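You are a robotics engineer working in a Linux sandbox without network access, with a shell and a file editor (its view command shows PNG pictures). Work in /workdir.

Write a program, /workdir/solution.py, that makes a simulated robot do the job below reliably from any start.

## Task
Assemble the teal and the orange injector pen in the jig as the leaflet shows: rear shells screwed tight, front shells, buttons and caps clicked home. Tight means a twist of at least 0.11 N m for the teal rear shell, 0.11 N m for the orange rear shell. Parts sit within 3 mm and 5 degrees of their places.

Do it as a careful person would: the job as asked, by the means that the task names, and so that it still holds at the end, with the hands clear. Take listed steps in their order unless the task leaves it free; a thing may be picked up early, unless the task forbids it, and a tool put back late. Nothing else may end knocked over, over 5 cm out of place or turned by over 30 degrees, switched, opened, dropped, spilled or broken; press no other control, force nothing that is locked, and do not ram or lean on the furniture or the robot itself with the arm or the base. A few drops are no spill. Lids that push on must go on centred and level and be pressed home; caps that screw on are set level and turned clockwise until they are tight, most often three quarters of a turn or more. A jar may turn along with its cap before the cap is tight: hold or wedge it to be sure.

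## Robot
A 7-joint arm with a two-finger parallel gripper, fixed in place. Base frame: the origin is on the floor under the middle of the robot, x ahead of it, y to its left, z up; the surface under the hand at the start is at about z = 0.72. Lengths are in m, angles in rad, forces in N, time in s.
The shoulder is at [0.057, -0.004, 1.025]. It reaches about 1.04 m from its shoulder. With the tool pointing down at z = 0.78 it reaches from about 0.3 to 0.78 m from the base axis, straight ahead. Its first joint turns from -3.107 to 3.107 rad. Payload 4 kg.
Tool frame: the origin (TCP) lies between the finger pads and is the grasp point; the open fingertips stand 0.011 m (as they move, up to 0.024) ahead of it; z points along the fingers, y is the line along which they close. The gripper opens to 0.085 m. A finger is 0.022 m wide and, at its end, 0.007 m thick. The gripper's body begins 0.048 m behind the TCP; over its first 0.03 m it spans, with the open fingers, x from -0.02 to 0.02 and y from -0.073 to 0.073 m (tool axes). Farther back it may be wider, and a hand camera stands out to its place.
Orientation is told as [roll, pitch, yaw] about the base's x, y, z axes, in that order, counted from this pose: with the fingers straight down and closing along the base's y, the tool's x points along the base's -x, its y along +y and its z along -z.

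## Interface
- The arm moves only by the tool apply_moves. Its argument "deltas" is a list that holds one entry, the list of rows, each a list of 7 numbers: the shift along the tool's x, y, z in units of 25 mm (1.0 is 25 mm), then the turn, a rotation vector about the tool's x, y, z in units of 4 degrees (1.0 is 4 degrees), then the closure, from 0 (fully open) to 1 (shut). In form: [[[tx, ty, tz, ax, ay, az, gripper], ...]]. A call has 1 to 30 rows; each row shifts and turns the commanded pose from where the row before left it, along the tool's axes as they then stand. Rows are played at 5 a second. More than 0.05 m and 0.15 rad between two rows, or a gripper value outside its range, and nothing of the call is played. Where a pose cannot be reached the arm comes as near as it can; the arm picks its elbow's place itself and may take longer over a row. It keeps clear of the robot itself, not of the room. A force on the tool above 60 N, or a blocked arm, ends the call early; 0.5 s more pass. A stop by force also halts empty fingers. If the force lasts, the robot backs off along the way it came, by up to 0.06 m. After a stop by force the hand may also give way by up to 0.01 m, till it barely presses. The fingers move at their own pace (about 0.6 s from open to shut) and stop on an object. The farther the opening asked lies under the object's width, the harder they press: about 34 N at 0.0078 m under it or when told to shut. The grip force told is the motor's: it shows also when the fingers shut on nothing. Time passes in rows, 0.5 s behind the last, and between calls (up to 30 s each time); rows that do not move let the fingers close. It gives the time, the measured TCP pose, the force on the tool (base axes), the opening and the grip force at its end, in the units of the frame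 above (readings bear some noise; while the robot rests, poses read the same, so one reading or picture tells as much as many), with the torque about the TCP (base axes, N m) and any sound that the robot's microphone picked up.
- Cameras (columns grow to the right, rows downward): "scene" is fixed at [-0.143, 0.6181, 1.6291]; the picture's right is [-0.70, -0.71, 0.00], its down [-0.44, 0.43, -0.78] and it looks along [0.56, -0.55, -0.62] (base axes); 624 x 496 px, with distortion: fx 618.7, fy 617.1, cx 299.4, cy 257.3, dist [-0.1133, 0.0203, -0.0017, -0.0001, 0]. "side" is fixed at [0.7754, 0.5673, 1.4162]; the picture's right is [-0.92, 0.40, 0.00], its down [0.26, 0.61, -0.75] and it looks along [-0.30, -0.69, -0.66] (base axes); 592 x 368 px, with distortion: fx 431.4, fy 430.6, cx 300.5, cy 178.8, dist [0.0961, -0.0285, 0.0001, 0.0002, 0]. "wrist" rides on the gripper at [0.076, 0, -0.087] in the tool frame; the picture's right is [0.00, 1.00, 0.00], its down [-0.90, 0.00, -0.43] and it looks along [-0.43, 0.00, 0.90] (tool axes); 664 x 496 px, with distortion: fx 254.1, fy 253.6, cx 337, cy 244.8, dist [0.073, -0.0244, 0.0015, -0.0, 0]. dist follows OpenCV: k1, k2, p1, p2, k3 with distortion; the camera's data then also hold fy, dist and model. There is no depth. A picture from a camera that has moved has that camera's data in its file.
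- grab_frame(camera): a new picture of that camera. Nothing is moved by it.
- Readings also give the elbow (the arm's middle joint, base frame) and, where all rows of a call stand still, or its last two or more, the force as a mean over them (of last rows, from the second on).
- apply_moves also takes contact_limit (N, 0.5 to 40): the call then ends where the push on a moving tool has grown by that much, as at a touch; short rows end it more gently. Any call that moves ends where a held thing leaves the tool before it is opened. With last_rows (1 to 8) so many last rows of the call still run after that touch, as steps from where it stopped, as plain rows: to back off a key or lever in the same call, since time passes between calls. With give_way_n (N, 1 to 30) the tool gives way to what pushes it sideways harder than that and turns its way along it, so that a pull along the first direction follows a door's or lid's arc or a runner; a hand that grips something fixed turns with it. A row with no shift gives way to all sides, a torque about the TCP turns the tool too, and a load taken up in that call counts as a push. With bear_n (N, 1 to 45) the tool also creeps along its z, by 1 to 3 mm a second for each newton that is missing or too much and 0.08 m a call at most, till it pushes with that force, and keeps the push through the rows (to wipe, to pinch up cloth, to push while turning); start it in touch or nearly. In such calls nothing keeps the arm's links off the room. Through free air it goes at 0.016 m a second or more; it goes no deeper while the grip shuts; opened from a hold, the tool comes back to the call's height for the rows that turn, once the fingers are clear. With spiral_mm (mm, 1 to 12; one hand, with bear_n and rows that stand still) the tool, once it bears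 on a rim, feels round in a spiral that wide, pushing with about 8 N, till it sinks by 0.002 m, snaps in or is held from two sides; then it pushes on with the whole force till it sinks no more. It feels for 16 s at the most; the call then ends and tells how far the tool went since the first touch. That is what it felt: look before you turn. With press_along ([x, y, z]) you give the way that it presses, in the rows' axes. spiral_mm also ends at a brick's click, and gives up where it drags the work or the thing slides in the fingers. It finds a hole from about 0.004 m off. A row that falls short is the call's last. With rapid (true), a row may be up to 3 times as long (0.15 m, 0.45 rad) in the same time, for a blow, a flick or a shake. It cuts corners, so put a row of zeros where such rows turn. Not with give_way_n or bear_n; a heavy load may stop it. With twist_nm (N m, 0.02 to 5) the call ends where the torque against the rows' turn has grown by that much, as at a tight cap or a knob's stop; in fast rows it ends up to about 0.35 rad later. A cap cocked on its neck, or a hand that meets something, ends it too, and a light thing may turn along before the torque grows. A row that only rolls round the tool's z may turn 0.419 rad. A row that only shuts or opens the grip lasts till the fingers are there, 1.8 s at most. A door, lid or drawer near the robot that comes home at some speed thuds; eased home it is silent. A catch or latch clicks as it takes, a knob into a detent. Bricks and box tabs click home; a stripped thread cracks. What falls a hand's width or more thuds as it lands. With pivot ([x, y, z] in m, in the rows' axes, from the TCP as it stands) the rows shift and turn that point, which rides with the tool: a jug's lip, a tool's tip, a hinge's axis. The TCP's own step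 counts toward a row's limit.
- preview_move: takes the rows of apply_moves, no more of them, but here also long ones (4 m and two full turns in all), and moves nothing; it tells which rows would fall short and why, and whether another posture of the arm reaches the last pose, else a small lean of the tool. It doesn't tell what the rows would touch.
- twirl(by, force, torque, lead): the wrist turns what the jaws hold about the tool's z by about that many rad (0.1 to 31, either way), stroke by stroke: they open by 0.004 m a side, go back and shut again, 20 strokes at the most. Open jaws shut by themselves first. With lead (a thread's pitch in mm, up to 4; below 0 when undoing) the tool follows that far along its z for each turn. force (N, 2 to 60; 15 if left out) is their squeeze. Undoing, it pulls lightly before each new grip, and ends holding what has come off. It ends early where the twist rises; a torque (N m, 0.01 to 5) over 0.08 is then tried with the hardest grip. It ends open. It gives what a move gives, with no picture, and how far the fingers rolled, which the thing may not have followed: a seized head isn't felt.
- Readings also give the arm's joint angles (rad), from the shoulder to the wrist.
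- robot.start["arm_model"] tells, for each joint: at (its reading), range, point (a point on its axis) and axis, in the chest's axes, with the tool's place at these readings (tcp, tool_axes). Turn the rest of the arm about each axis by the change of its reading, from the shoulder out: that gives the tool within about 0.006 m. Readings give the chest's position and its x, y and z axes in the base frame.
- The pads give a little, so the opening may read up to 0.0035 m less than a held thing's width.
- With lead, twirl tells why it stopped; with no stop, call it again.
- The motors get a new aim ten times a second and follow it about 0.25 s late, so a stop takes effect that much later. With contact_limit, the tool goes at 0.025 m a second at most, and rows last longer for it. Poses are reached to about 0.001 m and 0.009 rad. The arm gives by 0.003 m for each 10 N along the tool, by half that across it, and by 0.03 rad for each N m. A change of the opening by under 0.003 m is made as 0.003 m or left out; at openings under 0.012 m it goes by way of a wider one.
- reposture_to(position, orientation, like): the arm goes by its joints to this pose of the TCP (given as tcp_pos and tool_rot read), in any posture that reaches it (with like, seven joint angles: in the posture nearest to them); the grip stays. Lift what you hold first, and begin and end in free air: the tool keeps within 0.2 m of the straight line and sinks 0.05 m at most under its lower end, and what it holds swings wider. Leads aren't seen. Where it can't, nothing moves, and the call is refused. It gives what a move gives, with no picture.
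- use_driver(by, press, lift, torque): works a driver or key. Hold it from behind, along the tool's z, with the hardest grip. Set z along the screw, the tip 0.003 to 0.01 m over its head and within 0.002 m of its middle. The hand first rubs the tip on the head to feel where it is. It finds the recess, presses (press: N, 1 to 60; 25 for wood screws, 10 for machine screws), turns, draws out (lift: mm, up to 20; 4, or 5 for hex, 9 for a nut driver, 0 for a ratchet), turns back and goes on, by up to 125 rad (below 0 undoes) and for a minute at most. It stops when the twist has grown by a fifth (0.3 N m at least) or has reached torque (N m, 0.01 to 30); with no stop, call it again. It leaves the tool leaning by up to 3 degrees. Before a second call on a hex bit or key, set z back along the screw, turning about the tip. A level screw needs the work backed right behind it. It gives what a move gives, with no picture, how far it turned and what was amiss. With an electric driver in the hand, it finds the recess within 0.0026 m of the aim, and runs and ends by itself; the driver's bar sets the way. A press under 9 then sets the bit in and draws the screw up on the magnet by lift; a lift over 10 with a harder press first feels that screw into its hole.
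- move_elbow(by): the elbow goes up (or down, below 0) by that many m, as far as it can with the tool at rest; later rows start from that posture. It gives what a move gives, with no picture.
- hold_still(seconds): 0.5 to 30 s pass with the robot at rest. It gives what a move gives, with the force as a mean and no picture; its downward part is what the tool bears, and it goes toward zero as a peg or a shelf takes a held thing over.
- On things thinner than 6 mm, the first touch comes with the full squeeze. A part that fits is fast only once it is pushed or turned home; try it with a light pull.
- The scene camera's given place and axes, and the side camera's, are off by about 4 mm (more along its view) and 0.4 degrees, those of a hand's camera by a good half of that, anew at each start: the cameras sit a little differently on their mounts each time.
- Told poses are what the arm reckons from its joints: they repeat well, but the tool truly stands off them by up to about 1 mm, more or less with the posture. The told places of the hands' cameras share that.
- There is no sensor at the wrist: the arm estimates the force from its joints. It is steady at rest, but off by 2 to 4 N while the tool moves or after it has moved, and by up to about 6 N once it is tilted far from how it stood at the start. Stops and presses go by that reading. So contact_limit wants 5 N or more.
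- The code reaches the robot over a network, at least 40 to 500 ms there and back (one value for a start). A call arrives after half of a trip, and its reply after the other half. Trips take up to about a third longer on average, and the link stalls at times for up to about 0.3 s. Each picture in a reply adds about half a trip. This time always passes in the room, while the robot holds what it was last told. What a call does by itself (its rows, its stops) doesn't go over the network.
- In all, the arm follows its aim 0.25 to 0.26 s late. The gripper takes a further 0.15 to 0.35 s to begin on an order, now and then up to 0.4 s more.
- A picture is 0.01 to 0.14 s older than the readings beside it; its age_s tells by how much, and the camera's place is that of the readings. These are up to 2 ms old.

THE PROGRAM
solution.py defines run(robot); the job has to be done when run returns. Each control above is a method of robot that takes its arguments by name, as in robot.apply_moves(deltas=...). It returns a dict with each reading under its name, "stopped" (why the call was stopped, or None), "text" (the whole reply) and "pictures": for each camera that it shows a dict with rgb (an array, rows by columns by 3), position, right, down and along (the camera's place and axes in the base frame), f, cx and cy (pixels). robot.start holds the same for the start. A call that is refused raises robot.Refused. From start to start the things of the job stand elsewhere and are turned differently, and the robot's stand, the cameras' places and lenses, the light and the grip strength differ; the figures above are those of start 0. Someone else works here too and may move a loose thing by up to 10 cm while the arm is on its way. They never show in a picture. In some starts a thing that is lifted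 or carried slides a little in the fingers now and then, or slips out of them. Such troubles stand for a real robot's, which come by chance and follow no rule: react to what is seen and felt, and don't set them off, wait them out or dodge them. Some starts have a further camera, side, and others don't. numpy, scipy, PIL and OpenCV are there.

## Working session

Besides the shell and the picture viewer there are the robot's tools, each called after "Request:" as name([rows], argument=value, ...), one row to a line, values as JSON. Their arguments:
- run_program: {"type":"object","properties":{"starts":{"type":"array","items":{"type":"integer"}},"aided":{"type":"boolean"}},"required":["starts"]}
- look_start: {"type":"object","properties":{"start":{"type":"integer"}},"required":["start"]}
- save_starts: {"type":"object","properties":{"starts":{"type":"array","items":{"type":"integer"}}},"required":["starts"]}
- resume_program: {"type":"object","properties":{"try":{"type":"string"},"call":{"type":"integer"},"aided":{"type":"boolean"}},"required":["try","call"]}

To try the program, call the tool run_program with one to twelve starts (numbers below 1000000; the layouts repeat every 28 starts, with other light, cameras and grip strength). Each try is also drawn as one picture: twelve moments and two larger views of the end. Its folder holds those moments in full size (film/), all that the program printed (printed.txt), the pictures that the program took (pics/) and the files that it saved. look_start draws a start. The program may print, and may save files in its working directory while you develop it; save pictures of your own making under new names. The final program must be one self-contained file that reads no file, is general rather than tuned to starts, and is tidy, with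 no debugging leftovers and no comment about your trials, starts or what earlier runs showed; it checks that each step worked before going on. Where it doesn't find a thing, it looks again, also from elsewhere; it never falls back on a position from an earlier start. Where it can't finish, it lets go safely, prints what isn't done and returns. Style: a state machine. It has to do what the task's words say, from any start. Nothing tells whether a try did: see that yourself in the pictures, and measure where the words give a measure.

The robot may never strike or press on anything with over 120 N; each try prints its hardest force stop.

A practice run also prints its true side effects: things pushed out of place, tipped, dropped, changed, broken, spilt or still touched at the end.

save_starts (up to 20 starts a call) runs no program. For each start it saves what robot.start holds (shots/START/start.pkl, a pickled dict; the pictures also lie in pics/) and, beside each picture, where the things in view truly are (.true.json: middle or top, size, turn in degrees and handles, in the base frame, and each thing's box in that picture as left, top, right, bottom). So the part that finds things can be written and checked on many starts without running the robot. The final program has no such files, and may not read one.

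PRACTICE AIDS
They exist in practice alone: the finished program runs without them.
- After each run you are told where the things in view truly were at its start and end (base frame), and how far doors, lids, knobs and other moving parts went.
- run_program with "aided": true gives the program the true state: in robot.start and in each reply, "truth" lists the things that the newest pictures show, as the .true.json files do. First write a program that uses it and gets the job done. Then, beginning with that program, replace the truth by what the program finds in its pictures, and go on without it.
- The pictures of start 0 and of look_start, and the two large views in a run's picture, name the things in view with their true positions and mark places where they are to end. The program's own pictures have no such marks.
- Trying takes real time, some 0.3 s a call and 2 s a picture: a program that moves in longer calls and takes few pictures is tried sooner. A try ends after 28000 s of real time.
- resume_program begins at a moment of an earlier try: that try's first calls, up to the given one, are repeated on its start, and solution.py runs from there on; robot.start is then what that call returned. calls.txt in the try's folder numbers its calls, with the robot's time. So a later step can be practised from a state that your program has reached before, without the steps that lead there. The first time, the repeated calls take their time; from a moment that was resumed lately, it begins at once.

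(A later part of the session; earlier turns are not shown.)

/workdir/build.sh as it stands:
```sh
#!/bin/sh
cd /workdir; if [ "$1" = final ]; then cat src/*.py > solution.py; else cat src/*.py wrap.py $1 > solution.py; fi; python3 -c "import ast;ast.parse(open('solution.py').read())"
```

```bash
cd /workdir && cat src/3_scene.py; cat wrap.py; cat exp6.py
```

```text
# ---------------------------------------------------------------- finding things

TRAY_HALF = np.array([85, 85]) * MM
JIG_HALF = np.array([85, 40]) * MM
NEST_GAP = 90 * MM
SEATS = dict(zip(PARTS, np.array([0, 4, 7, 71, 104, 66, 142, 143]) * MM))   # of each part's base, above the jig
CLUTTER_CELL = 5 * MM
TRAY_PLACES = (  # where on a tray (mm), the post that stands there, and the part that usually does
    ((-62, -60), "low ring", "nose cap"), ((0, -60), "stud", "safety cap"),
    ((-62, 0), "peg", None), ((0, 0), "short tube", None), ((62, 0), "tall tube", None),
    ((-62, 60), "stud", "trigger button"), ((0, 60), "socket", "front shell"), ((62, 60), "socket", "rear shell"))


def find_trays(views):
    """The two dark squares on the table."""
    cell = 2 * MM
    xy = grid(cell)
    dark = mosaic(views, [view.looks["dark"] for view in views], xy, PLATE)
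    table = mosaic(views, [view.looks["table"] for view in views], xy, PLATE)
    size = int(np.hypot(*dark.shape))
    inner, outer = (2 * int((TRAY_HALF[0] + more) / cell) + 1 for more in (0, 8 * MM))
    found = []
    for heading in np.arange(0, np.pi / 2, 0.02):
        spin = turn(UP * heading)[1::-1, 1::-1]
        to_grid = np.c_[spin, np.array(dark.shape[::-1]) / 2 - spin @ (size / 2, size / 2)]
        d, t = (cv2.warpAffine(m, to_grid, (size, size), flags=cv2.INTER_LINEAR | cv2.WARP_INVERSE_MAP)
                for m in (dark, table))
        rim = cv2.blur(t, (outer, outer)) * outer ** 2 - cv2.blur(t, (inner, inner)) * inner ** 2
        score = cv2.blur(d - 2 * t, (inner, inner)) + 0.5 * rim / (outer ** 2 - inner ** 2)
        for _ in COLOURS:
            _, top, _, at = cv2.minMaxLoc(score)
            found.append((top, Plate(AREA[0] + ((to_grid @ (*at, 1))[::-1] + 0.5) * cell, heading, TRAY_HALF)))
            cv2.circle(score, at, inner, -1, -1)
    trays = []
    for top, tray in sorted(found, key=lambda f: -f[0]):
        if top > 0.8 and all(other.outside(tray.middle) > 0.06 for other in trays):
            trays.append(tray)
    return trays[:2]


def floor_at(xy, plates):
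    """The height of what a thing at these places rests on."""
    raised = np.zeros(xy.shape[:-1], bool)
    for plate in plates:
        raised |= plate.outside(xy) < 3 * MM
    return np.where(raised, PLATE, TABLE)


def candidates(kind, colour, xy, floor, axes, views, frees, count):
    """The poses of a thing at places xy, with one of the axes, that match the pictures best."""
    shape = SHAPES[kind]
    spread = disc(8 + shape.hole / MM if colour else 1)
    signs = [cv2.dilate(view.looks[colour or "pale"] & free, spread) for view, free in zip(views, frees)]
    kept, centres, score = {}, [np.zeros((0, 3))], [[]]
    for axis in axes:
        lift = round(shape.length / 2 * abs(axis[2]) + shape.radius * np.hypot(axis[0], axis[1]), 4)
        if lift not in kept:
            kept[lift] = at_height(xy, floor + lift)[mosaic(views, signs, xy, floor + lift) > 0.4]
        match, seen = likeness(kind, colour, kept[lift], np.tile(axis, (len(kept[lift]), 1)), views, frees)
        centres.append(kept[lift])
        score.append(match * ramp(seen, 0.1, 0.4))
    axes = np.repeat(axes, [len(some) for some in centres[1:]], 0)
    centres, score = np.concatenate(centres), np.concatenate(score)
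    things = []
    while len(things) < count and len(score) and score.max() > 0.25:
        i = score.argmax()
        things.append(Thing(kind, colour, centres[i] - axes[i] * shape.length / 2, axes[i].copy()))
        score[(np.linalg.norm(centres - centres[i], axis=1) < 12 * MM) & (axes @ axes[i] > 0.8)] = 0
    return things


def nearest_views(views, point, count=5):
    showing = [view for view in views if sample(view.clear, view.project(point[None]))[0] > 0]
    return sorted(showing, key=lambda view: np.linalg.norm(view.eye - point))[:count]


def overlap(a, b):
    """Whether two things would run into each other."""
    for one, other in ((a, b), (b, a)):
        points, bands = one.skin(4 * MM, -2 * MM), other.bands
        h = (points[:, None] - bands[:, :3]) @ other.axis
        out = np.linalg.norm(np.cross(points - other.base, other.axis), axis=1)[:, None]
        if not one.shape.hole and ((h > 0) & (h < bands[:, 6]) & (out < bands[:, 7] - MM) & (out > other.shape.hole)).any():
            return True
    return False


def freedom(thing):
    """The moves that are open to a thing that rests on something."""
    if abs(thing.axis[2]) > 0.999:
        return SLIDING
    sharp = thing.kind != "spring"          # its coils show no height
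    return twists(np.diag([4, 4, 1.5 * sharp]) * MM, [0.2 * UP, 0.06 * sharp * unit(np.cross(thing.axis, UP))])


AXES = {"standing": UP[None], "lying": level(np.arange(0, 2 * np.pi, np.pi / 10)), "inverted": -UP[None]}
ODDS = {"standing": 1.0, "lying": 0.85, "inverted": 0.85}
SURE = 0.5                                  # the least rating of a thing that needs no closer look
MATCH = 0.36                                # of one that is found
STILL_THERE = 0.25                          # and of one that is seen where it is expected


class Scene:
    """What is known of the table: plates, posts, nests, loose parts, the pens so far, and a map of all else."""

    def __init__(self):
        self.mount = np.zeros(6)
        self.plates, self.posts, self.loose = [], [], []
        self.nests = {}
        self.pens = {colour: [] for colour in COLOURS}
        self.clutter = np.full(grid(CLUTTER_CELL).shape[:2], TABLE, np.float32)
        self.table = np.ones(self.clutter.shape, bool)

    def parts(self):
        return self.loose + sum(self.pens.values(), [])

    def things(self, *but):
        return [thing for thing in self.posts + list(self.nests.values()) + self.parts() if thing not in but]

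    def seat(self, kind, colour):
        """A part as it is to sit in a pen."""
        return Thing(kind, None if kind in COLOURLESS else colour, self.nests[colour].base + SEATS[kind] * UP, UP)

    def missing(self):
        """The parts, as (kind, colour), whose place is not known."""
        wanted = [(kind, None if kind in COLOURLESS else colour) for kind in PARTS for colour in COLOURS]
        for part in self.parts():
            wanted.remove(part.name)
        return wanted

    def forget(self, part):
        for parts in (self.loose, *self.pens.values()):
            if part in parts:
                parts.remove(part)

    def rate(self, thing, views, frees, others, moves=None):
        """Fits a thing to the pictures and gives how well it then matches them, in colour and in edges."""
        moves = freedom(thing) if moves is None else moves
        edges = fit([([thing], moves)], nearest_views(views, thing.centre), others)[0]
        colour, seen = likeness(thing.kind, thing.colour, thing.centre[None], thing.axis[None], views, frees)
        thing.dbg = (round(float(colour[0]), 2), round(float(edges), 2), round(float(seen[0]), 1))
        return np.sqrt(max(colour[0], 0) * edges)

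    def recognise(self, thing, views, moves=None, instead_of=None):
        """Rates a thing among those that are known."""
        others = self.things(thing, instead_of)
        return self.rate(thing, views, [view.without(others) for view in views], others, moves)

    def is_seated(self, seat, views, least):
        """Whether a part that is missing is seen on its pen, with a rating above least."""
        return seat.name in self.missing() and self.recognise(seat.moved(np.eye(4)), views, SINKING) > least

    def find(self, wanted, views, xy, postures):
        """Looks at the places xy for things of the wanted (kind, colour); gives those that match well enough."""
        known = self.things()
        frees = [view.without(known) for view in views]
        floor = floor_at(xy, self.plates)
        rated = []
        for (kind, colour), posture in product(sorted(set(wanted), key=str), postures):
            axes = AXES[posture]
            if kind in COLOURLESS:          # both ends of these look alike
                axes = axes[axes @ (0.01, 1, 1) > 0]
            for thing in candidates(kind, colour, xy, floor, axes, views, frees, wanted.count((kind, colour)) + 2):
                rating = self.rate(thing, views, frees, known)
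                if rating > MATCH:
                    rated.append((rating * ODDS[posture], thing))
        wanted, found = list(wanted), []
        self.rated = rated
        for score, thing in sorted(rated, key=lambda r: -r[0]):
            solid = [t for t in known + found if t not in self.posts]
            if thing.name in wanted and not any(overlap(thing, t) for t in solid):
                wanted.remove(thing.name)
                found.append(thing)
                thing.score = score
        return found

    def find_jig(self, views):
        """The teal and the orange ring between the trays that lie as far apart as the nests do."""
        xy = grid(2.5 * MM).reshape(-1, 2)
        xy = xy[np.linalg.norm(xy - np.mean([tray.middle for tray in self.plates], 0), axis=1) < 0.2]
        clears = [view.clear for view in views]
        teal, orange = ([(self.rate(ring, views, clears, []), ring)
                         for ring in candidates("nest", colour, xy, np.full(len(xy), PLATE), UP[None], views, clears, 4)]
                        for colour in COLOURS)
        pairs = [(p + q, a, b) for p, a in teal for q, b in orange
                 if abs(np.linalg.norm(a.base - b.base) - NEST_GAP) < 6 * MM]
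        if pairs:
            self.nests = dict(zip(COLOURS, max(pairs, key=lambda pair: pair[0])[1:]))
        return bool(pairs)

    def occupied(self, views, reach):
        """The places on the table, within a reach of the plates, at which something small may stand or lie."""
        xy = grid(CLUTTER_CELL)
        green = cv2.erode(np.uint8(mosaic(views, [view.looks["table"] for view in views], xy, TABLE) > 0.6), disc(3))
        self.table = cv2.fillConvexPoly(np.zeros_like(green), cv2.convexHull(cv2.findNonZero(green)), 1) > 0
        bare = mosaic(views, [cv2.erode(view.bare, disc(3)) for view in views], xy, floor_at(xy, self.plates) + 5 * MM)
        near = np.min([plate.outside(xy) for plate in self.plates], 0)
        taken = np.uint8(bare < 0.6)
        bulk = cv2.erode(taken & (near > 0), disc(7))
        for _ in range(11):
            bulk = cv2.dilate(bulk, disc(1.5)) & taken & (near > 0)
        places = xy[(taken > bulk) & (cv2.dilate(np.uint8(self.table), disc(3)) > 0) & (near < reach)]
        return (places[:, None] + np.array([(1, 1), (1, -1), (-1, 1), (-1, -1)]) * CLUTTER_CELL / 4).reshape(-1, 2)

    def lay_out(self, views):
        """Finds the trays and the jig, and the error of the camera's mount."""
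        self.plates = find_trays(views)
        if len(self.plates) < 2:
            return False
        for view in views:
            view.know_plates(self.plates)
        if not self.find_jig(views):
            return False
        shells = [(kind, colour) for kind in ("front shell", "rear shell") for colour in COLOURS]
        self.calibrate(views, self.find(shells, views, self.occupied(views, 0.0), ["standing"]))
        teal, orange = (self.nests[colour].base[:2] for colour in COLOURS)
        self.plates = find_trays(views) + [Plate((teal + orange) / 2, np.arctan2(*(teal - orange)[::-1]), JIG_HALF)]
        return len(self.plates) == 3

    def take_stock(self, views):
        """Keeps the loose parts that are still where they were, and looks for those that are missing."""
        self.loose = [part for part in self.loose if self.recognise(part, views) > MATCH]
        xy = self.occupied(views, 0.22)
        if not self.posts:
            self.loose += self.find([want for want in self.missing() if want[1]], views, xy, ["standing"])
            self.calibrate(views, self.loose)
            self.set_posts()
        self.loose += self.find(self.missing(), views, xy, AXES)
        if self.missing():
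            self.loose += self.find(self.missing(), views, self.occupied(views, 1.0), AXES)
        for part in self.loose:
            if part.kind == "plunger rod" and part.lying and taper(part, views, self.things(part)) < 0:
                part.flip()

    def follow_trays(self, views):
        """Moves a tray that has been pushed, and its posts, to where it is now."""
        for seen in find_trays(views):
            tray = min(self.plates[:2], key=lambda plate: np.linalg.norm(plate.middle - seen.middle))
            seen.heading = tray.heading + (seen.heading - tray.heading + np.pi / 4) % (np.pi / 2) - np.pi / 4
            if np.linalg.norm(seen.middle - tray.middle) > 5 * MM or abs(seen.heading - tray.heading) > 0.06:
                for post in self.posts:
                    if tray.outside(post.base[:2]) < 0:
                        post.base[:2] = seen.place(tray.local(post.base[:2]))
                tray.middle, tray.heading = seen.middle, seen.heading

    def calibrate(self, views, parts):
        """Corrects the camera's mount and the places of the nests and of standing parts, all at once."""
        things = list(self.nests.values()) + [part for part in parts if part.axis[2] > 0.999 and part.kind != "spring"]
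        fit([([thing], SLIDING) for thing in things], views, mount=self.mount, blurs=(4, 3, 2, 1.3, 0.9, 0.6, 0.5, 0.5))

    def set_posts(self):
        """Puts the posts on the trays, each turned and mirrored the way that its parts show."""
        self.posts = []
        places = np.array([place for place, _, _ in TRAY_PLACES]) * MM
        for tray in self.plates[:2]:
            ways = [tray.place(places[:, ::swap] * (sx, sy)) for swap in (1, -1) for sx in (1, -1) for sy in (1, -1)]
            votes = [sum(part.kind == kind and np.linalg.norm(part.base[:2] - xy) < 25 * MM
                         for xy, (_, _, kind) in zip(way, TRAY_PLACES) for part in self.loose) for way in ways]
            for way, vote in zip(ways, votes):
                if vote == max(votes):
                    self.posts += [Thing(post, None, np.r_[xy, PLATE], UP) for xy, (_, post, _) in zip(way, TRAY_PLACES)]

    def map_clutter(self, views):
        """The height of whatever else stands on the table: the space through which nothing known is seen."""
        xy = grid(CLUTTER_CELL)
        known = self.things()
        through = [cv2.morphologyEx(view.bare | ~view.without(known, 2 * MM), cv2.MORPH_CLOSE, disc(1))
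                   for view in views]
        through = [cv2.erode(packed(t > 127), disc(1)) & view.clear for t, view in zip(through, views)]
        self.clutter[:] = TABLE
        filled = self.table
        for z in np.arange(PLATE + 5 * MM, 1.0, 0.01):
            reached = filled | np.roll(filled, int(z > 0.75), 0)
            points = at_height(xy[reached], z)
            passes = sum(sample(t, view.project(points)) > 0.5 for t, view in zip(through, views))
            filled = np.zeros_like(filled)
            filled[reached] = passes < (2 if z < 0.8 else 1)
            self.clutter[filled] = z + 0.01


# ======== dev wrapper ========
import pickle as _pk, time as _time, copy as _copy
_LIMIT = 1900
_T = {'t': 0, 't0': 0, 'n': 0, 'pic': 0, 'truth': [], 'state': ''}
_NAMES = {'syringe': 'labelled syringe', 'spring': 'drive spring'}
def _r(v, k=1e3, d=1): return np.round(np.asarray(v, float) * k, d).tolist()
def _true(th):
    nm = ((th.colour + ' ') if th.colour else '') + _NAMES.get(th.kind, th.kind)
    c = [t for t in _T['truth'] if t['name'] == nm]
    if not c: return ''
    t = min(c, key=lambda t: np.linalg.norm(np.array(t['centre']) - th.centre))
    return f"true-est {_r(np.array(t['centre']) - th.centre)} tilt {t['tilt']} yaw {t['yaw']}"
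class _Robot:
    def __init__(s, r): s.r = r; s.start = r.start; s.Refused = r.Refused
    def __getattr__(s, name):
        def call(**kw):
            if _T['t'] - _T['t0'] > _LIMIT or _T['n'] > 1500: raise RuntimeError('watchdog')
            rep = getattr(s.r, name)(**kw); _T['n'] += 1
            if 'truth' in rep and name == 'grab_frame': _T['truth'] = rep['truth']
            if 'time' in rep: _T['t'] = rep['time']
            opts = {k: v for k, v in kw.items() if k not in ('deltas', 'camera', 'press_along')}
            if name != 'grab_frame' and (opts or rep['stopped'] or rep.get('heard') or len(kw['deltas'][0]) == 1):
                print(f"      call {_T['n']} t {_T['t']} rows {len(kw.get('deltas', [[]])[0])} {opts if name == 'apply_moves' else name} p {_r(rep['tcp_pos'])} F {rep['contact_force']} Mz {rep['moment'][2]} w {_r(rep['width'])} ff {rep['finger_force']} {rep.get('heard', '')} {(rep['stopped'] or '')[:110]}")
            return rep
        return call
def _wrap(cls, name, after):
    f = getattr(cls, name)
    def g(self, *a, **k):
        out = f(self, *a, **k); after(self, out, *a); return out
    g.__name__ = name; setattr(cls, name, g)
def _state(name):
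    f = getattr(Job, name)
    def g(self):
        _T['state'] = name
        print(f"{name} [call {_T['n']} t {_T['t']} cpu {_time.process_time():.0f}] {self.todo[0] if self.todo and name == 'choose' else ''}")
        out = f(self)
        if name == 'choose' and out and out.__name__ == 'approach':
            m = self.move; a, b = stance_of(np.array([m.pick.pose, m.place.pose]))
            print(f"   {m.part} at {_r(m.part.centre, d=0)} ax {_r(m.part.axis, 1, 2)} -> {_r(m.goal.base, d=0)} ax {_r(m.goal.axis, 1, 2)} tilt {np.degrees(np.arctan2(m.grip.axis[0], -m.grip.axis[2])):.0f} base {_r(m.grip.base, d=0)} room {_r([m.pick.opening - m.width, m.place.opening - m.width], d=0)} drop {_r(m.place.drop)} cost {getattr(m, 'cost', 0):.1f} pick {_r(a[3:], 1, 2)} place {_r(b[3:], 1, 2)}")
        if name == 'lift': print(f'   load {self.tare - self.arm.force[2]:.1f}')
        if name == 'survey':
            print('   mount', _r(self.scene.mount), 'missing', self.scene.missing(), 'posts', len(self.scene.posts))
            for p in self.scene.loose: print('    ', p, _r(p.centre, d=0), _r(p.axis, 1, 2), getattr(p, 'dbg', ''))
        return out
    g.__name__ = name; setattr(Job, name, g)
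for _n, _f in list(vars(Job).items()):
    if callable(_f) and _f.__code__.co_argcount == 1 and _n not in ('__init__', 'run', 'look', 'body', 'seat', 'home', 'let_go', 'step_done'): _state(_n)
def _looked(arm, view, *a):
    _T['pic'] += 1; j = _T['job']; S = j.scene
    _pk.dump(dict(state=_T['state'], call=_T['n'], pose=arm.pose, opening=arm.opening, eye=view.told_eye, mount=S.mount, plates=S.plates, posts=S.posts, loose=S.loose, nests=S.nests, pens=S.pens, held=j.held, move=j.move, todo=j.todo, truth=_T['truth']) | {'v': 1}, _Pickle(f"ctx/{_T['pic']:03d}.pkl"))
class _Pickle:
    def __init__(s, path): s.f = open(path, 'wb', buffering=0)
    def write(s, b): return s.f.write(b)
def _plain(o):
    if isinstance(o, (Thing, Plate, Move, Spot)): return (type(o).__name__, {k: _plain(v) for k, v in vars(o).items()})
    if isinstance(o, list): return [_plain(v) for v in o]
    if isinstance(o, dict): return {k: _plain(v) for k, v in o.items()}
    return o
def _looked(arm, view, *a):
    _T['pic'] += 1; j = _T['job']; S = j.scene
    with open('ctx.pkl', 'ab') as f:
        _pk.dump(_plain(dict(pic=_T['pic'], state=_T['state'], call=_T['n'], pose=arm.pose, opening=arm.opening, eye=view.told_eye, mount=S.mount, plates=S.plates, posts=S.posts, loose=S.loose, nests=S.nests, pens=S.pens, held=j.held, move=j.move, todo=j.todo, truth=_T['truth'])), f)
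_wrap(Arm, 'look', _looked)
def _recognised(s, out, th, views, *a):
    if _T['state'] == 'survey': return
    more = ''
    if _T['state'] == 'check' and _T['job'].mounting and th.kind != 'safety cap':
        nxt = s.seat(PARTS[PARTS.index(th.kind) + 1], _T['job'].todo[0][1]); nxt.base += (nxt.kind == 'rear shell') * THREAD * UP; o = s.things()
        more = f"absent {nxt.kind[:6]} {s.rate(nxt, views, [v.without(o) for v in views], o, SINKING):.2f} dz {(th.base[2] - _T['job'].move.goal.base[2]) * 1e3:.1f}"
    print(f"   pic {_T['pic']} recognise {th} {out:.2f} {th.dbg} base {_r(th.base)} {_true(th)} {more}")
_wrap(Scene, 'recognise', _recognised)
_wrap(Job, 'sight_held', lambda j, out, *a: print(f"   pic {_T['pic']} held " + ' '.join(f"{g[0]:.2f}/{np.linalg.norm(g[1].base - j.move.grip.base) * 1e3:.1f}" for g in j.guesses) + f" now {_r(j.held.base - j.move.grip.base)} {_true(j.held.moved(j.arm.pose))}"))
_wrap(Job, 'sight_pen', lambda j, out, v: print(f"   pic {_T['pic']} pen {_r(j.nest.base[:2])} " + ' | '.join(_true(p) for p in j.pen if p.kind[-5:] == 'shell')))
_wrap(Job, 'touch', lambda j, out, *a: print(f"   touch {out * 1e3:.1f}"))
_wrap(Relief, 'plan', lambda r, m, *a: m and setattr(m, 'cost', r.cost))
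_taper = taper
def taper(*a):
    out = _taper(*a); print(f"   taper {out * 1e3:.2f} axis {_r(a[0].axis, 1, 2)} views {len(a[1])}"); return out
def _probe(arm, out, poses, *a):
    if len(poses) and _T['truth']:
        T = arm.robot.r.grab_frame(camera='scene')['truth']; c = _T['job'].todo[0][1]
        g = {t['name'].split()[1]: t for t in T if t['name'].startswith(c)}
        if 'rear' in g and 'front' in g: print('      probe rear z', g['rear']['centre'][2], 'yaw', g['rear']['yaw'], 'front', g['front']['yaw'], 'rel', (g['rear']['yaw'] - g['front']['yaw'] + 180) % 360 - 180, 'tilt', g['rear']['tilt'])
_wrap(Arm, 'bear', _probe)
def run(robot):
    import traceback
    import signal
    cv2.setNumThreads(1); _T['t0'] = _T['t'] = robot.start['time']
    def _cpu(*a): raise RuntimeError('cpu watchdog')
    try: signal.signal(signal.SIGPROF, _cpu); signal.setitimer(signal.ITIMER_PROF, 600)
    except Exception as e: print('no timer', e)
    _T['job'] = job = Job(_Robot(robot))
    try: job.run()
    except Exception: print(traceback.format_exc())
    print('END', _T['t'], 'cpu', _time.process_time(), '\n' * 3000)

def _show(arm, tag):
    T = arm.robot.r.grab_frame(camera='scene')['truth']
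    print(tag, 'p', _r(arm.pose[:3, 3]), 'F', arm.force.tolist(), 'w', arm.opening, [(t['name'][7:12], t['centre'], t.get('tilt'), t.get('yaw')) for t in T if t['name'] in ('orange rear shell', 'orange trigger button', 'orange safety cap') or 'rack' in t['name']])
def run(robot):
    j = Job(_Robot(robot)); _T['job'] = j; arm = j.arm; arm.aim_opening = 0.0201; j.todo = [('rear shell', 'orange')]
    arm.grip(0.041)
    c = np.array([0.6983, -0.1123, 0.732]); away = -level(np.radians(36.0))
    p0 = pose_of((np.hypot(*c[:2]), np.arctan2(c[1], c[0]), 0.800, 0, 0, np.radians(-45)))
    print('y axis', p0[:3, 1], 'away', away)
    arm.go(p0); arm.grip(0.0201); _show(arm, 'rest')
    rim = c + 14.55 * MM * away
    def at(a):
        R = turn(np.cross(UP, away) * a)
        return frame(R, rim - R @ rim) @ p0
    for a in np.radians(np.arange(4, 37, 4)):
        arm.play([at(a - 0.035), at(a), at(a), at(a)]); _show(arm, f'tilt {np.degrees(a):.0f}')
    for k in range(1, 4):
        arm.play([raised(at(a), 0.005 * k)] * 3); _show(arm, f'lift {k}')
    print('\n' * 3000)
```

```bash
cd /workdir && cat src/1_shapes.py
```

```text
"""Assembles the teal and the orange injector pen in the jig, in the order of the leaflet.

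Everything is found with the hand camera: the parts are solids of revolution that are matched by colour
and then fitted to the edges in the pictures. Grasps and paths are planned over a height map of the
table. The job itself is the state machine in class Job, at the end of the file.
"""
from contextlib import suppress
from dataclasses import dataclass, replace
from functools import lru_cache
from itertools import product

import cv2
import numpy as np
from scipy.spatial.transform import Rotation, Slerp

MM = 1e-3
UP = np.array([0.0, 0.0, 1.0])
TABLE = 0.72
PLATE = TABLE + 12 * MM                     # top of the trays and of the jig
AREA = np.array([[0.2, -0.7], [1.05, 0.7]])  # corners of the region that is searched and mapped
COLOURS = ("teal", "orange")


# ---------------------------------------------------------------- geometry

def unit(v):
    return v / np.maximum(np.linalg.norm(v, axis=-1, keepdims=True), 1e-12)


def turn(rotvec):
    return Rotation.from_rotvec(rotvec).as_matrix()


def across(axis):
    """Two unit vectors at right angles to an axis and to each other."""
    u = unit(np.cross(axis, [1.0, 0, 0] if abs(axis[0]) < 0.8 else [0, 1.0, 0]))
    return u, np.cross(axis, u)


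def level(angle):
    return np.stack([np.cos(angle), np.sin(angle), np.zeros_like(angle)], -1)


def ramp(x, zero, one):
    return np.clip((x - zero) / (one - zero), 0, 1)


def disc(radius):
    k = np.arange(-int(radius), int(radius) + 1)
    return (np.hypot(k[:, None], k) <= radius).astype(np.uint8)


def grid(cell):
    """Middles of the cells that cover AREA, as an array of x by y by 2."""
    x, y = (np.arange(lo + cell / 2, hi, cell) for lo, hi in AREA.T)
    return np.stack(np.meshgrid(x, y, indexing="ij"), -1)


def at_height(xy, z):
    return np.concatenate([xy, np.broadcast_to(z, xy.shape[:-1])[..., None]], -1)


def frame(axes, origin):
    """Poses as 4 by 4 matrices."""
    pose = np.zeros(np.broadcast_shapes(np.shape(axes)[:-2], np.shape(origin)[:-1]) + (4, 4))
    pose[..., :3, :3], pose[..., :3, 3], pose[..., 3, 3] = axes, origin, 1
    return pose


def raised(pose, rise):
    return frame(pose[..., :3, :3], pose[..., :3, 3] + np.multiply.outer(rise, UP))


def placed(pose, points):
    """Where points that ride with a pose, or with each of many, come to lie."""
    return points @ pose[..., :3, :3].swapaxes(-1, -2) + pose[..., None, :3, 3]


def pierce(origins, ways, bands):
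    """Where rays enter and leave cylinders (rows of base, axis, length, radius), in units of their ways."""
    base, axis, length, radius = bands[:, :3], bands[:, 3:6], bands[:, 6], bands[:, 7]
    h = origins @ axis.T - (base * axis).sum(1)
    dh = ways @ axis.T
    dh = np.where(abs(dh) < 1e-9, 1e-9, dh)
    a = (ways * ways).sum(1)[:, None] - dh * dh + 1e-12
    b = (origins * ways).sum(1)[:, None] - ways @ base.T - h * dh
    c = (origins * origins).sum(1)[:, None] - 2 * origins @ base.T + (base * base).sum(1) - h * h - radius ** 2
    square = b * b - a * c
    root = np.sqrt(np.maximum(square, 0))
    ends = -h / dh, (length - h) / dh
    enter = np.maximum((-b - root) / a, np.minimum(*ends))
    leave = np.minimum((-b + root) / a, np.maximum(*ends))
    return np.where((square > 0) & (leave > enter), enter, np.inf), leave


# ---------------------------------------------------------------- the things on the table

class Shape:
    """A solid of revolution: bands of (top, radius, look) from the bottom up, and its rims (height, radius), in mm."""

    def __init__(self, bands, rims, hole=0.0):
        self.tops = np.array([band[0] for band in bands]) * MM
        self.bottoms = np.r_[0, self.tops[:-1]]
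        self.radii = np.array([band[1] for band in bands]) * MM
        self.looks = [band[2] for band in bands]
        self.rims = np.array(rims).reshape(-1, 2) * MM
        self.hole = hole * MM
        self.length, self.radius = self.tops[-1], self.radii.max()


SHAPES = {
    "nose cap": Shape([(32, 14.55, "hue")], [(0.4, 14.55), (31.6, 14.55), (31.6, 11.2)]),
    "front shell": Shape(
        [(28, 11.1, "pale"), (34, 14.6, "pale"), (56, 14.6, "hue"), (62, 14.6, "pale"), (70, 11.1, "pale")],
        [(0.4, 11.1), (28, 14.6), (34, 14.6), (56, 14.6), (62, 14.6), (69.3, 11.1), (69.3, 7.55)]),
    "syringe": Shape(
        [(18, 4.5, "pale"), (40, 7.1, None), (78, 7.35, "hue"), (80, 7.1, None), (82, 10.3, None)],
        [(0.3, 4.5), (40, 7.35), (81, 10.3)]),
    "plunger rod": Shape(
        [(24.5, 5.2, "pale"), (33.5, 8.9, "pale"), (58, 5.2, "pale")],
        [(0.6, 5.2), (24.7, 8.9), (33.3, 8.9), (57.4, 5.2)]),
    "spring": Shape([(34, 7.6, "wire")], []),
    "rear shell": Shape(
        [(22, 14.55, "pale"), (68, 14.55, "hue"), (76, 14.55, "pale"), (84, 7.9, "pale")],
        [(0.3, 14.55), (22, 14.55), (68, 14.55), (76, 14.55), (83.8, 7.9)]),
    "trigger button": Shape([(15, 10.5, "hue"), (16, 9.6, "hue")], [(0.2, 10.5), (15, 10.5)]),
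    "safety cap": Shape([(3, 14.7, "pale"), (21, 14.7, "hue"), (22, 12.8, "hue")], [(0.2, 14.7), (22, 12.8)]),
    "nest": Shape([(16, 19.85, "hue")], [(0, 19.85), (15.7, 19.85), (15.7, 15)], hole=15),
    "tall tube": Shape([(36, 11.5, None)], []),
    "short tube": Shape([(16, 9.5, None)], []),
    "peg": Shape([(12, 5, None)], []),
    "stud": Shape([(5, 7, None)], []),
    "low ring": Shape([(4, 17, None)], [], hole=15),
    "socket": Shape([(16, 18, None)], [], hole=15),
}
PARTS = list(SHAPES)[:8]                    # in the order of the leaflet
COLOURLESS = ("plunger rod", "spring")


@dataclass(eq=False)
class Thing:
    """A part, a nest or a post of a tray. Its axis runs from its base (the end that belongs below) to its top."""
    kind: str
    colour: str
    base: np.ndarray
    axis: np.ndarray

    def __str__(self):
        return f"{self.colour} {self.kind}" if self.colour else self.kind

    @property
    def name(self):
        return self.kind, self.colour

    @property
    def shape(self):
        return SHAPES[self.kind]

    @property
    def centre(self):
        return self.base + self.axis * self.shape.length / 2

    @property
    def upright(self):
        return self.axis[2] > 0.9

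    @property
    def lying(self):
        return abs(self.axis[2]) < 0.9

    @property
    def top(self):
        return max(hull[:, 2].max() for hull in self.hulls())

    @property
    def bands(self):
        s = self.shape
        return np.c_[self.base + s.bottoms[:, None] * self.axis, np.tile(self.axis, (len(s.tops), 1)),
                     s.tops - s.bottoms, s.radii]

    @property
    def pose(self):
        """A frame at the base with z along the axis, and y level."""
        y = unit(np.cross(self.axis, UP if self.lying else self.base))
        return frame(np.c_[np.cross(y, self.axis), y, self.axis], self.base)

    def moved(self, pose):
        return Thing(self.kind, self.colour, placed(pose, self.base[None])[0], pose[:3, :3] @ self.axis)

    def flip(self):
        self.base, self.axis = self.base + self.axis * self.shape.length, -self.axis

    def hulls(self, margin=0.0):
        """For each band, points on its lower and on its upper rim."""
        u, v = across(self.axis)
        t = np.linspace(0, 2 * np.pi, 16, endpoint=False)[:, None]
        for band in self.bands:
            ring = band[:3] + (band[7] + margin) * (np.cos(t) * u + np.sin(t) * v)
            yield np.concatenate([ring, ring + band[6] * self.axis])

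    def shift(self, twist):
        """Moves the thing by a shift and a turn about its centre."""
        centre = self.centre + twist[:3]
        self.axis = turn(twist[3:]) @ self.axis
        self.base = centre - self.axis * self.shape.length / 2

    def skin(self, gap, margin=0.0):
        """Points on circles about the axis, along the whole length."""
        s, (u, v) = self.shape, across(self.axis)
        points = []
        for bottom, top, radius in zip(s.bottoms, s.tops, s.radii + margin):
            h = np.linspace(bottom, top, int((top - bottom) / gap) + 2)[:, None, None]
            t = np.linspace(0, 2 * np.pi, max(8, int(2 * np.pi * radius / gap)), endpoint=False)[:, None]
            points.append((self.base + h * self.axis + radius * (np.cos(t) * u + np.sin(t) * v)).reshape(-1, 3))
        return np.concatenate(points)

    def outline(self, eye, gap=1.5 * MM):
        """Points on the rims and on the contour as seen from a place, with their tangents."""
        s, (u, v) = self.shape, across(self.axis)
        points, tangents = [np.zeros((0, 3))], [np.zeros((0, 3))]
        for h, radius in s.rims:
            t = np.linspace(0, 2 * np.pi, int(2 * np.pi * radius / gap), endpoint=False)[:, None]
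            points.append(self.base + h * self.axis + radius * (np.cos(t) * u + np.sin(t) * v))
            tangents.append(np.cos(t) * v - np.sin(t) * u)
        out = eye - self.base
        out -= (out @ self.axis) * self.axis
        side = np.cross(self.axis, unit(out))
        for bottom, top, radius in zip(s.bottoms, s.tops, s.radii):
            cos = radius / max(np.linalg.norm(out), 1e-9)
            h = np.arange(bottom + gap / 2, top, gap)[:, None]
            for sign in (1, -1) if cos < 0.75 else ():
                points.append(self.base + h * self.axis + radius * (cos * unit(out) + sign * np.sqrt(1 - cos ** 2) * side))
                tangents.append(np.tile(self.axis, (len(h), 1)))
        return np.concatenate(points), np.concatenate(tangents)


@dataclass(eq=False)
class Plate:
    """A tray or the jig: a rectangle that stands 12 mm above the table."""
    middle: np.ndarray
    heading: float
    half: np.ndarray

    def local(self, xy):
        return (xy - self.middle) @ turn(UP * self.heading)[:2, :2]

    def place(self, local):
        return local @ turn(UP * self.heading)[:2, :2].T + self.middle

    def outside(self, xy):
        """How far points lie outside the rim; below 0 on the plate."""
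        return (abs(self.local(xy)) - self.half).max(-1)


# ---------------------------------------------------------------- the hand

CAMERA = np.array([76, 0, -87]) * MM        # its place in the tool frame


def fingertip(opening):
    """How far the fingertips stand ahead of the TCP."""
    return np.sqrt(57.5 ** 2 - (opening / MM / 2 - 5.7) ** 2) * MM - 33 * MM


def hand_boxes(opening):
    """The hand as boxes (lowest corner, highest corner) in the tool frame; the last four lie behind the camera."""
    y, tip = opening / MM / 2, fingertip(opening) / MM
    finger = np.array([[(-11, y, tip - 37.5), (11, y + 8, tip)],
                       [(-11, y + 8, tip - 37.5), (11, y + 12.5, tip - 7)],
                       [(-14, y + 8, tip - 45), (14, y + 17, tip - 32)],
                       [(-20, y + 1, tip - 60), (20, y + 32, tip - 39)],
                       [(-20, y, -95), (20, max(y + 32, 65), tip - 57)]])
    other = finger * (1, -1, 1)
    body = np.array([[(-20, -30, -95), (20, 30, -50)],
                     [(-58, -40, -120), (40, 40, -84)],
                     [(40, -16, -120), (98, 16, -81)],
                     [(-42, -48, -165), (80, 48, -135)],
                     [(-46, -50, -330), (46, 50, -120)]])
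    return np.sort(np.concatenate([finger, other, body]), 1) * MM
```

```bash
cd /workdir && cat src/2_vision.py
```

```text
# ---------------------------------------------------------------- pictures

def packed(share):
    """A map of shares from 0 to 1 as bytes."""
    return np.uint8(share * 255.9)


def sample(image, pixels):
    """A byte map's values, from 0 to 1, at pixels (column, row) of any array shape; 0 outside the picture."""
    flat = pixels.reshape(-1, 2).astype(np.float32)
    padded = np.concatenate([flat, np.zeros((1024 - len(flat) % 1024, 2), np.float32)]).reshape(-1, 1024, 2)
    values = cv2.remap(image, padded, None, cv2.INTER_LINEAR).reshape(-1, *image.shape[2:])
    return values[:len(flat)].reshape(pixels.shape[:-1] + image.shape[2:]) / np.float32(255)


@lru_cache(4)
def pixel_rays(size, lens):
    """The way that each pixel looks, in the camera's axes."""
    pixels = np.stack(np.meshgrid(np.arange(size[1]), np.arange(size[0])), -1).reshape(-1, 1, 2).astype(float)
    matrix = np.array([[lens[0], 0, lens[2]], [0, lens[1], lens[3]], [0, 0, 1]])
    flat = cv2.undistortPoints(pixels, matrix, np.array(lens[4:])).reshape(*size, 2)
    return at_height(flat, 1.0).astype(np.float32)


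class View:
    """A picture of the hand camera, with maps of what each pixel looks like."""

    def __init__(self, picture, pose, opening, mount):
        self.told_eye = np.array(picture["position"], float)
        self.told_axes = np.array([picture["right"], picture["down"], picture["along"]], float)
        self.lens = (picture["f"], picture.get("fy", picture["f"]), picture["cx"], picture["cy"],
                     *picture.get("dist", [0.0] * 5))
        self.remount(mount)
        self.image = cv2.GaussianBlur(np.asarray(picture["rgb"], np.uint8), (0, 0), 0.6)
        self.rays = pixel_rays(self.image.shape[:2], self.lens)
        self.clear = self.beside_hand(pose[:3, 3], pose[:3, :3], opening)
        self.classify()

    def remount(self, mount):
        """Corrects the told place of the camera by a shift and a turn in its own axes."""
        self.eye = self.told_eye + mount[:3] @ self.told_axes
        self.axes = turn(-mount[3:]) @ self.told_axes

    def project(self, points):
        fx, fy, cx, cy, k1, k2, p1, p2, k3 = self.lens
        seen = (points - self.eye) @ self.axes.T
        depth = np.maximum(seen[..., 2], 1e-3)
        x, y = np.clip(seen[..., 0] / depth, -1.6, 1.6), np.clip(seen[..., 1] / depth, -1.25, 1.25)
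        r2 = x * x + y * y
        q = np.minimum(r2, 2.7)
        k = 1 + q * (k1 + q * (k2 + q * k3))
        return np.stack([(x * k + 2 * p1 * x * y + p2 * (r2 + 2 * x * x)) * fx + cx,
                         (y * k + 2 * p2 * x * y + p1 * (r2 + 2 * y * y)) * fy + cy], -1)

    def beside_hand(self, tcp, tool, opening):
        """A map of the pixels that the hand does not hide."""
        ways = self.rays[::2, ::2] @ (self.axes @ tool).astype(np.float32) + np.float32(1e-7)
        eye = (self.eye - tcp) @ tool
        hidden = np.zeros(ways.shape[:2], bool)
        for box in hand_boxes(opening)[:-4]:
            a, b = ((corner - eye).astype(np.float32) / ways for corner in box)
            hidden |= np.maximum(np.minimum(a, b).max(-1), 0) < np.maximum(a, b).min(-1)
        clear = cv2.resize(packed(~hidden), self.image.shape[1::-1], interpolation=cv2.INTER_NEAREST)
        return cv2.erode(clear, disc(2.5), borderValue=0)

    def classify(self):
        """Tells colours by how they differ from the green of the table, which takes out light and colour cast."""
        image = self.image + np.float32(3)
        red, green, blue = np.moveaxis(image, -1, 0)
        greenish = (abs(red / green - 0.75) < 0.13) & (abs(blue / green - 0.86) < 0.13) & (green > 70) & (self.clear > 0)
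        self.table = np.median(image[greenish], 0) if greenish.sum() > 500 else np.float32([130, 165, 145])
        red, light, blue = np.moveaxis(image / self.table, -1, 0)
        warmth, blueness = np.log(red / light), np.log(blue / light)
        grey = ramp(warmth, 0.05, 0.13) * ramp(warmth - blueness, 0.6, 0.3)
        self.looks = {
            "teal": packed(ramp(light - red, 0.08, 0.24)),
            "orange": packed(ramp(red - blue, 0.35, 0.7)),
            "table": packed(ramp(np.hypot(warmth, blueness), 0.11, 0.06) * ramp(light, 0.35, 0.5)),
            "grey": packed(grey),
            "dark": packed(grey * ramp(light, 0.7, 0.55)),
        }

    def ground(self, z):
        """Where each pixel's ray meets a level plane."""
        ways = self.rays @ self.axes.astype(np.float32)
        return self.eye[:2] + ways[..., :2] * ((z - self.eye[2]) / np.minimum(ways[..., 2], -1e-3))[..., None]

    def know_plates(self, plates):
        """Tells grey and white things from the trays and the jig behind them."""
        ground, grey = self.ground(PLATE), self.looks["grey"] / np.float32(255)
        light = (self.image[..., 1] + np.float32(3)) / self.table[1]
        pale, self.bare = grey * ramp(light, 0.3, 0.45), self.looks["table"]
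        for plate in plates:
            outside = plate.outside(ground)
            on = (outside < 0) & (self.clear > 0) & (grey > 0.5)
            if on.sum() > 50:
                shade = np.median(light[on])
                unlike = ramp(light / shade, *((0.92, 0.78) if shade > 0.7 else (1.25, 1.6)))
                pale = np.where(outside < 1.5 * MM, grey * unlike, pale)
                self.bare = np.where(on, packed(1 - unlike), self.bare)
        self.looks["pale"] = packed(pale)
        self.looks["wire"] = packed(ramp(cv2.GaussianBlur(pale, (0, 0), 1.0), 0.1, 0.6))

    def without(self, things, margin=0.7 * MM):
        """A map of the pixels that neither the hand nor one of the things takes up."""
        free = self.clear.copy()
        for thing in things:
            if (thing.centre - self.eye) @ self.axes[2] < 0.03:
                continue
            for pixels in map(self.project, thing.hulls(margin)):
                if thing.shape.hole:
                    for loop in (pixels[:16], (pixels[:16] + pixels[16:]) / 2, pixels[16:]):
                        cv2.polylines(free, [np.int32(loop.round())], True, 0, 4)
                else:
                    cv2.fillConvexPoly(free, cv2.convexHull(np.int32(pixels.round())), 0)
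        return free


def mosaic(views, values, xy, z):
    """The mean over the views of one map each, at places on a level plane."""
    total = weight = 0
    for view, value in zip(views, values):
        pixels = view.project(at_height(xy, z))
        near = sample(view.clear, pixels) / ((xy - view.eye[:2]) ** 2).sum(-1).clip(0.03) ** 2
        total, weight = total + near * sample(value, pixels), weight + near
    return np.float32(total / (weight + 1))


# ---------------------------------------------------------------- matching by colour

SLANTS = 36     # directions of view, from along a thing's axis to against it, that have a stencil each


@lru_cache(None)
def stencils(kind, count=48):
    """For each slant, points that cover the thing's picture and as many around it, with the look they stand for.

    The points are given as (toward the camera, sideways, along the axis) from the thing's centre."""
    shape = SHAPES[kind]
    bands = Thing(kind, None, -UP * shape.length / 2, UP).bands
    is_hue = np.array([look == "hue" for look in shape.looks])
    known = np.array([look is not None for look in shape.looks])
    points, hues, weights = [], [], []
    for slant in np.linspace(0, np.pi, SLANTS + 1):
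        eye = 0.25 * np.array([np.sin(slant), 0, np.cos(slant)])
        u, v = np.meshgrid(np.arange(-56, 57) * MM, np.arange(-26, 27) * MM)
        ways = (u[..., None] * np.cross(unit(eye), (0, 1, 0)) + v[..., None] * (0, 1, 0) - eye).reshape(-1, 3)
        enter, _ = pierce(np.tile(eye, (len(ways), 1)), ways, bands)
        band, depth = enter.argmin(1), enter.min(1)
        hit = np.isfinite(depth)
        gap, label = cv2.distanceTransformWithLabels(np.uint8(~hit).reshape(u.shape), cv2.DIST_L2, 5,
                                                     labelType=cv2.DIST_LABEL_PIXEL)
        nearest = np.flatnonzero(hit)[label.ravel() - 1]
        spots = eye + ways * depth[nearest, None]
        solid = np.hypot(spots[:, 0], spots[:, 1]) >= shape.hole
        inside = np.flatnonzero(hit & known[band] & solid)
        around = np.flatnonzero((gap.ravel() > 2) & (gap.ravel() < 5) & known[band[nearest]])
        share = len(inside) / max((hit & solid).sum(), 1)
        inside, around = (x if len(x) else np.zeros(1, int) for x in (inside, around))
        order = np.random.default_rng(0).permutation
        chosen = np.r_[np.resize(order(inside), count), np.resize(order(around), count)]
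        points.append(spots[chosen])
        hues.append(is_hue[band[nearest[chosen]]])
        weights.append(min(1.0, 2 * share))
    return np.float32(points), np.array(hues), np.array(weights)


def likeness(kind, colour, centres, axes, views, frees):
    """How well a thing at each of many poses explains the pictures (1 at best), and how many views' worth saw it."""
    points, hues, weights = stencils(kind)
    half = points.shape[1] // 2
    plain = "wire" if "wire" in SHAPES[kind].looks else "pale"
    sums, seen = np.zeros((len(centres), 2)), np.zeros((len(centres), 2))
    for view, free in zip(views, frees):
        pixels = view.project(centres)
        index = np.flatnonzero((abs(pixels / view.clear.shape[::-1] - 0.5) < 0.5).all(1))
        if not len(index):
            continue
        axis, to_eye = axes[index], view.eye - centres[index]
        cos = (unit(to_eye) * axis).sum(1)
        out = unit(unit(to_eye) - cos[:, None] * axis)
        slant = np.round(np.arccos(cos.clip(-1, 1)) / np.pi * SLANTS).astype(int)
        frame = np.float32(np.stack([out, np.cross(axis, out), axis], 1))
        pixels = view.project(points[slant] @ frame + centres[index, None])
        maps = sample(cv2.merge([view.looks[plain], view.looks[colour or plain], free]), pixels)
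        weight = maps[..., 2] * (weights[slant] * ramp(np.linalg.norm(to_eye, axis=1), 0.6, 0.35))[:, None]
        value = np.where(hues[slant], maps[..., 1], maps[..., 0])
        sums[index] += (weight * value).reshape(-1, 2, half).mean(2)
        seen[index] += weight.reshape(-1, 2, half).mean(2)
    return (sums[:, 0] + 0.03) / (seen[:, 0] + 0.1) - sums[:, 1] / (seen[:, 1] + 0.02), seen[:, 0]


# ---------------------------------------------------------------- fitting to edges

def edge_points(view, thing, others):
    """The points of a thing's outline that a view can show, with their tangents."""
    points, tangents = thing.outline(view.eye)
    keep = sample(view.clear, view.project(points)) > 0.99
    points, tangents = points[keep], tangents[keep]
    if len(points):
        bands = np.concatenate([t.bands for t in [thing, *others] if t is thing or not t.shape.hole])
        bands[:, :3] += 0.15 * MM * bands[:, 3:6]
        bands[:, 6:] -= (0.3 * MM, 0.2 * MM)
        enter, leave = pierce(points, view.eye - points, bands)
        keep = ~((enter < 1) & (leave > 0)).any(1)
        points, tangents = points[keep], tangents[keep]
    return points, tangents


def edges_near(view, points, tangents, reach):
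    """For outline points: how their pixels move with them across the outline, and the offsets and strengths of edges."""
    pixels = view.project(points)
    slopes = np.stack([view.project(points + 1e-5 * way) - pixels for way in np.eye(3)], -1) / 1e-5
    along = np.einsum("nij,nj->ni", slopes, tangents)
    normal = unit(along[:, ::-1] * (-1, 1))
    steps = np.arange(-reach - 1.5, reach + 1.51, 0.5)
    profile = sample(view.image, pixels[:, None] + steps[:, None] * normal[:, None])
    change = np.linalg.norm(profile[:, 4:] - profile[:, :-4], axis=2)
    a, b, c = change[:, :-2], change[:, 1:-1], change[:, 2:]
    offsets = steps[3:-3] + 0.25 * (a - c) / np.minimum(a - 2 * b + c, -1e-8)
    peak = (b > a) & (b >= c)
    size = np.minimum(np.linalg.norm(along, axis=1) * MM, 1.5)
    return np.einsum("nij,ni->nj", slopes, normal), offsets * peak, peak * b * b / (b * b + 0.08 ** 2), size


def fit(loose, views, others=(), mount=None, blurs=(3, 2, 1.3, 0.9, 0.6, 0.5)):
    """Moves things till their outlines lie on the edges in the pictures, and gives the share that does, for each.

    loose holds (things, moves): the rows of moves are the twists that these things may make together, each as
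    long as is likely. A mount that is passed in is corrected along with them."""
    ends = np.cumsum([0 if mount is None else 6] + [len(moves) for _, moves in loose])
    spread = np.array([3 * MM] * 3 + [0.005] * 3)
    state = np.zeros(ends[-1])
    if mount is not None:
        state[:6] = mount / spread
    members = [(i, thing, moves) for i, (things, moves) in enumerate(loose) for thing in things]
    everything = [thing for _, thing, _ in members] + list(others)
    for blur in blurs:
        rows, found, owners = [], [], []
        for view in views:
            for i, thing, moves in members:
                near = [t for t in everything if t is not thing and np.linalg.norm(t.centre - thing.centre) < 0.15]
                points, tangents = edge_points(view, thing, near)
                if not len(points):
                    continue
                pull, *edges = edges_near(view, points, tangents, np.ceil(2.5 * blur))
                row = np.zeros((len(points), len(state)))
                row[:, ends[i]:ends[i + 1]] = np.c_[pull, np.cross(points - thing.centre, pull)] @ moves.T
                if mount is not None:
                    row[:, :6] = -np.c_[pull @ view.axes.T, np.cross(points - view.eye, pull) @ view.axes.T] * spread
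                rows.append(row)
                found.append(edges)
                owners.append(np.full(len(points), i))
        if not rows:
            return np.zeros(len(loose))
        rows, owners = np.concatenate(rows), np.concatenate(owners)
        offsets, strengths, sizes = (np.concatenate(column) for column in zip(*found))
        step = np.zeros(len(state))
        for _ in range(8):
            votes = strengths * np.exp(-0.5 * ((offsets - (rows @ step)[:, None]) / blur) ** 2)
            support = votes.sum(1)
            aim = (votes * offsets).sum(1) / (support + 1e-9)
            weighted = rows.T * (sizes * support / (support + 0.3) / (4 * blur ** 2 + 1))
            step = np.linalg.solve(weighted @ rows + np.eye(len(state)), weighted @ aim - state)
        state += step
        for i, thing, moves in members:
            thing.shift(step[ends[i]:ends[i + 1]] @ moves)
        if mount is not None:
            mount[:] = state[:6] * spread
            for view in views:
                view.remount(mount)
    return np.bincount(owners, sizes * support.clip(0, 1), len(loose)) / (np.bincount(owners, sizes, len(loose)) + 3)


def taper(rod, views, others):
    """How much thicker a rod's lower stem looks than its upper one."""
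    total = weight = 0.0
    for view in views:
        points, tangents = edge_points(view, rod, others)
        along = (points - rod.centre) @ rod.axis
        out = unit(points - rod.centre - along[:, None] * rod.axis)
        side = np.sign(np.cross(out, view.eye - points) @ rod.axis)
        stem = (abs(tangents @ rod.axis) > 0.9) & (abs(abs(along) - 17 * MM) < 9 * MM)
        flanks = [stem & (np.sign(along) == end) & (side == s) for end in (-1, 1) for s in (-1, 1)]
        if min(flank.sum() for flank in flanks) > 3:
            pull, offsets, strengths, _ = edges_near(view, points, tangents, 2)
            best = np.arange(len(points)), (strengths * np.exp(-offsets ** 2 / 3)).argmax(1)
            scale = (pull * out).sum(1)
            trust = min((strengths[best] * scale ** 2)[flank].sum() for flank in flanks)
            total += trust * np.dot([np.median(offsets[best][flank] / scale[flank]) for flank in flanks], (1, 1, -1, -1))
            weight += trust
    return total / (weight + 1)


def twists(shifts=(), turns=()):
    """Moves for fit, from shifts and turns."""
    return np.array([np.r_[s, 0, 0, 0] for s in shifts] + [np.r_[0, 0, 0, t] for t in turns]).reshape(-1, 6)


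SLIDING = twists(4 * MM * np.eye(3)[:2])    # for a thing that stands on something
SINKING = twists(np.diag([1, 1, 4]) * MM)   # for a part in a pen
```

```bash
cd /workdir && ./build.sh && python3 -c "
for s in (2804,2833,2863,2892,2922,2951,2980,3010,3042,3071,3102,3133): print(s, s%28)"
```

```text
2804 4
2833 5
2863 7
2892 8
2922 10
2951 11
2980 12
3010 14
3042 18
3071 19
3102 22
3133 25
```

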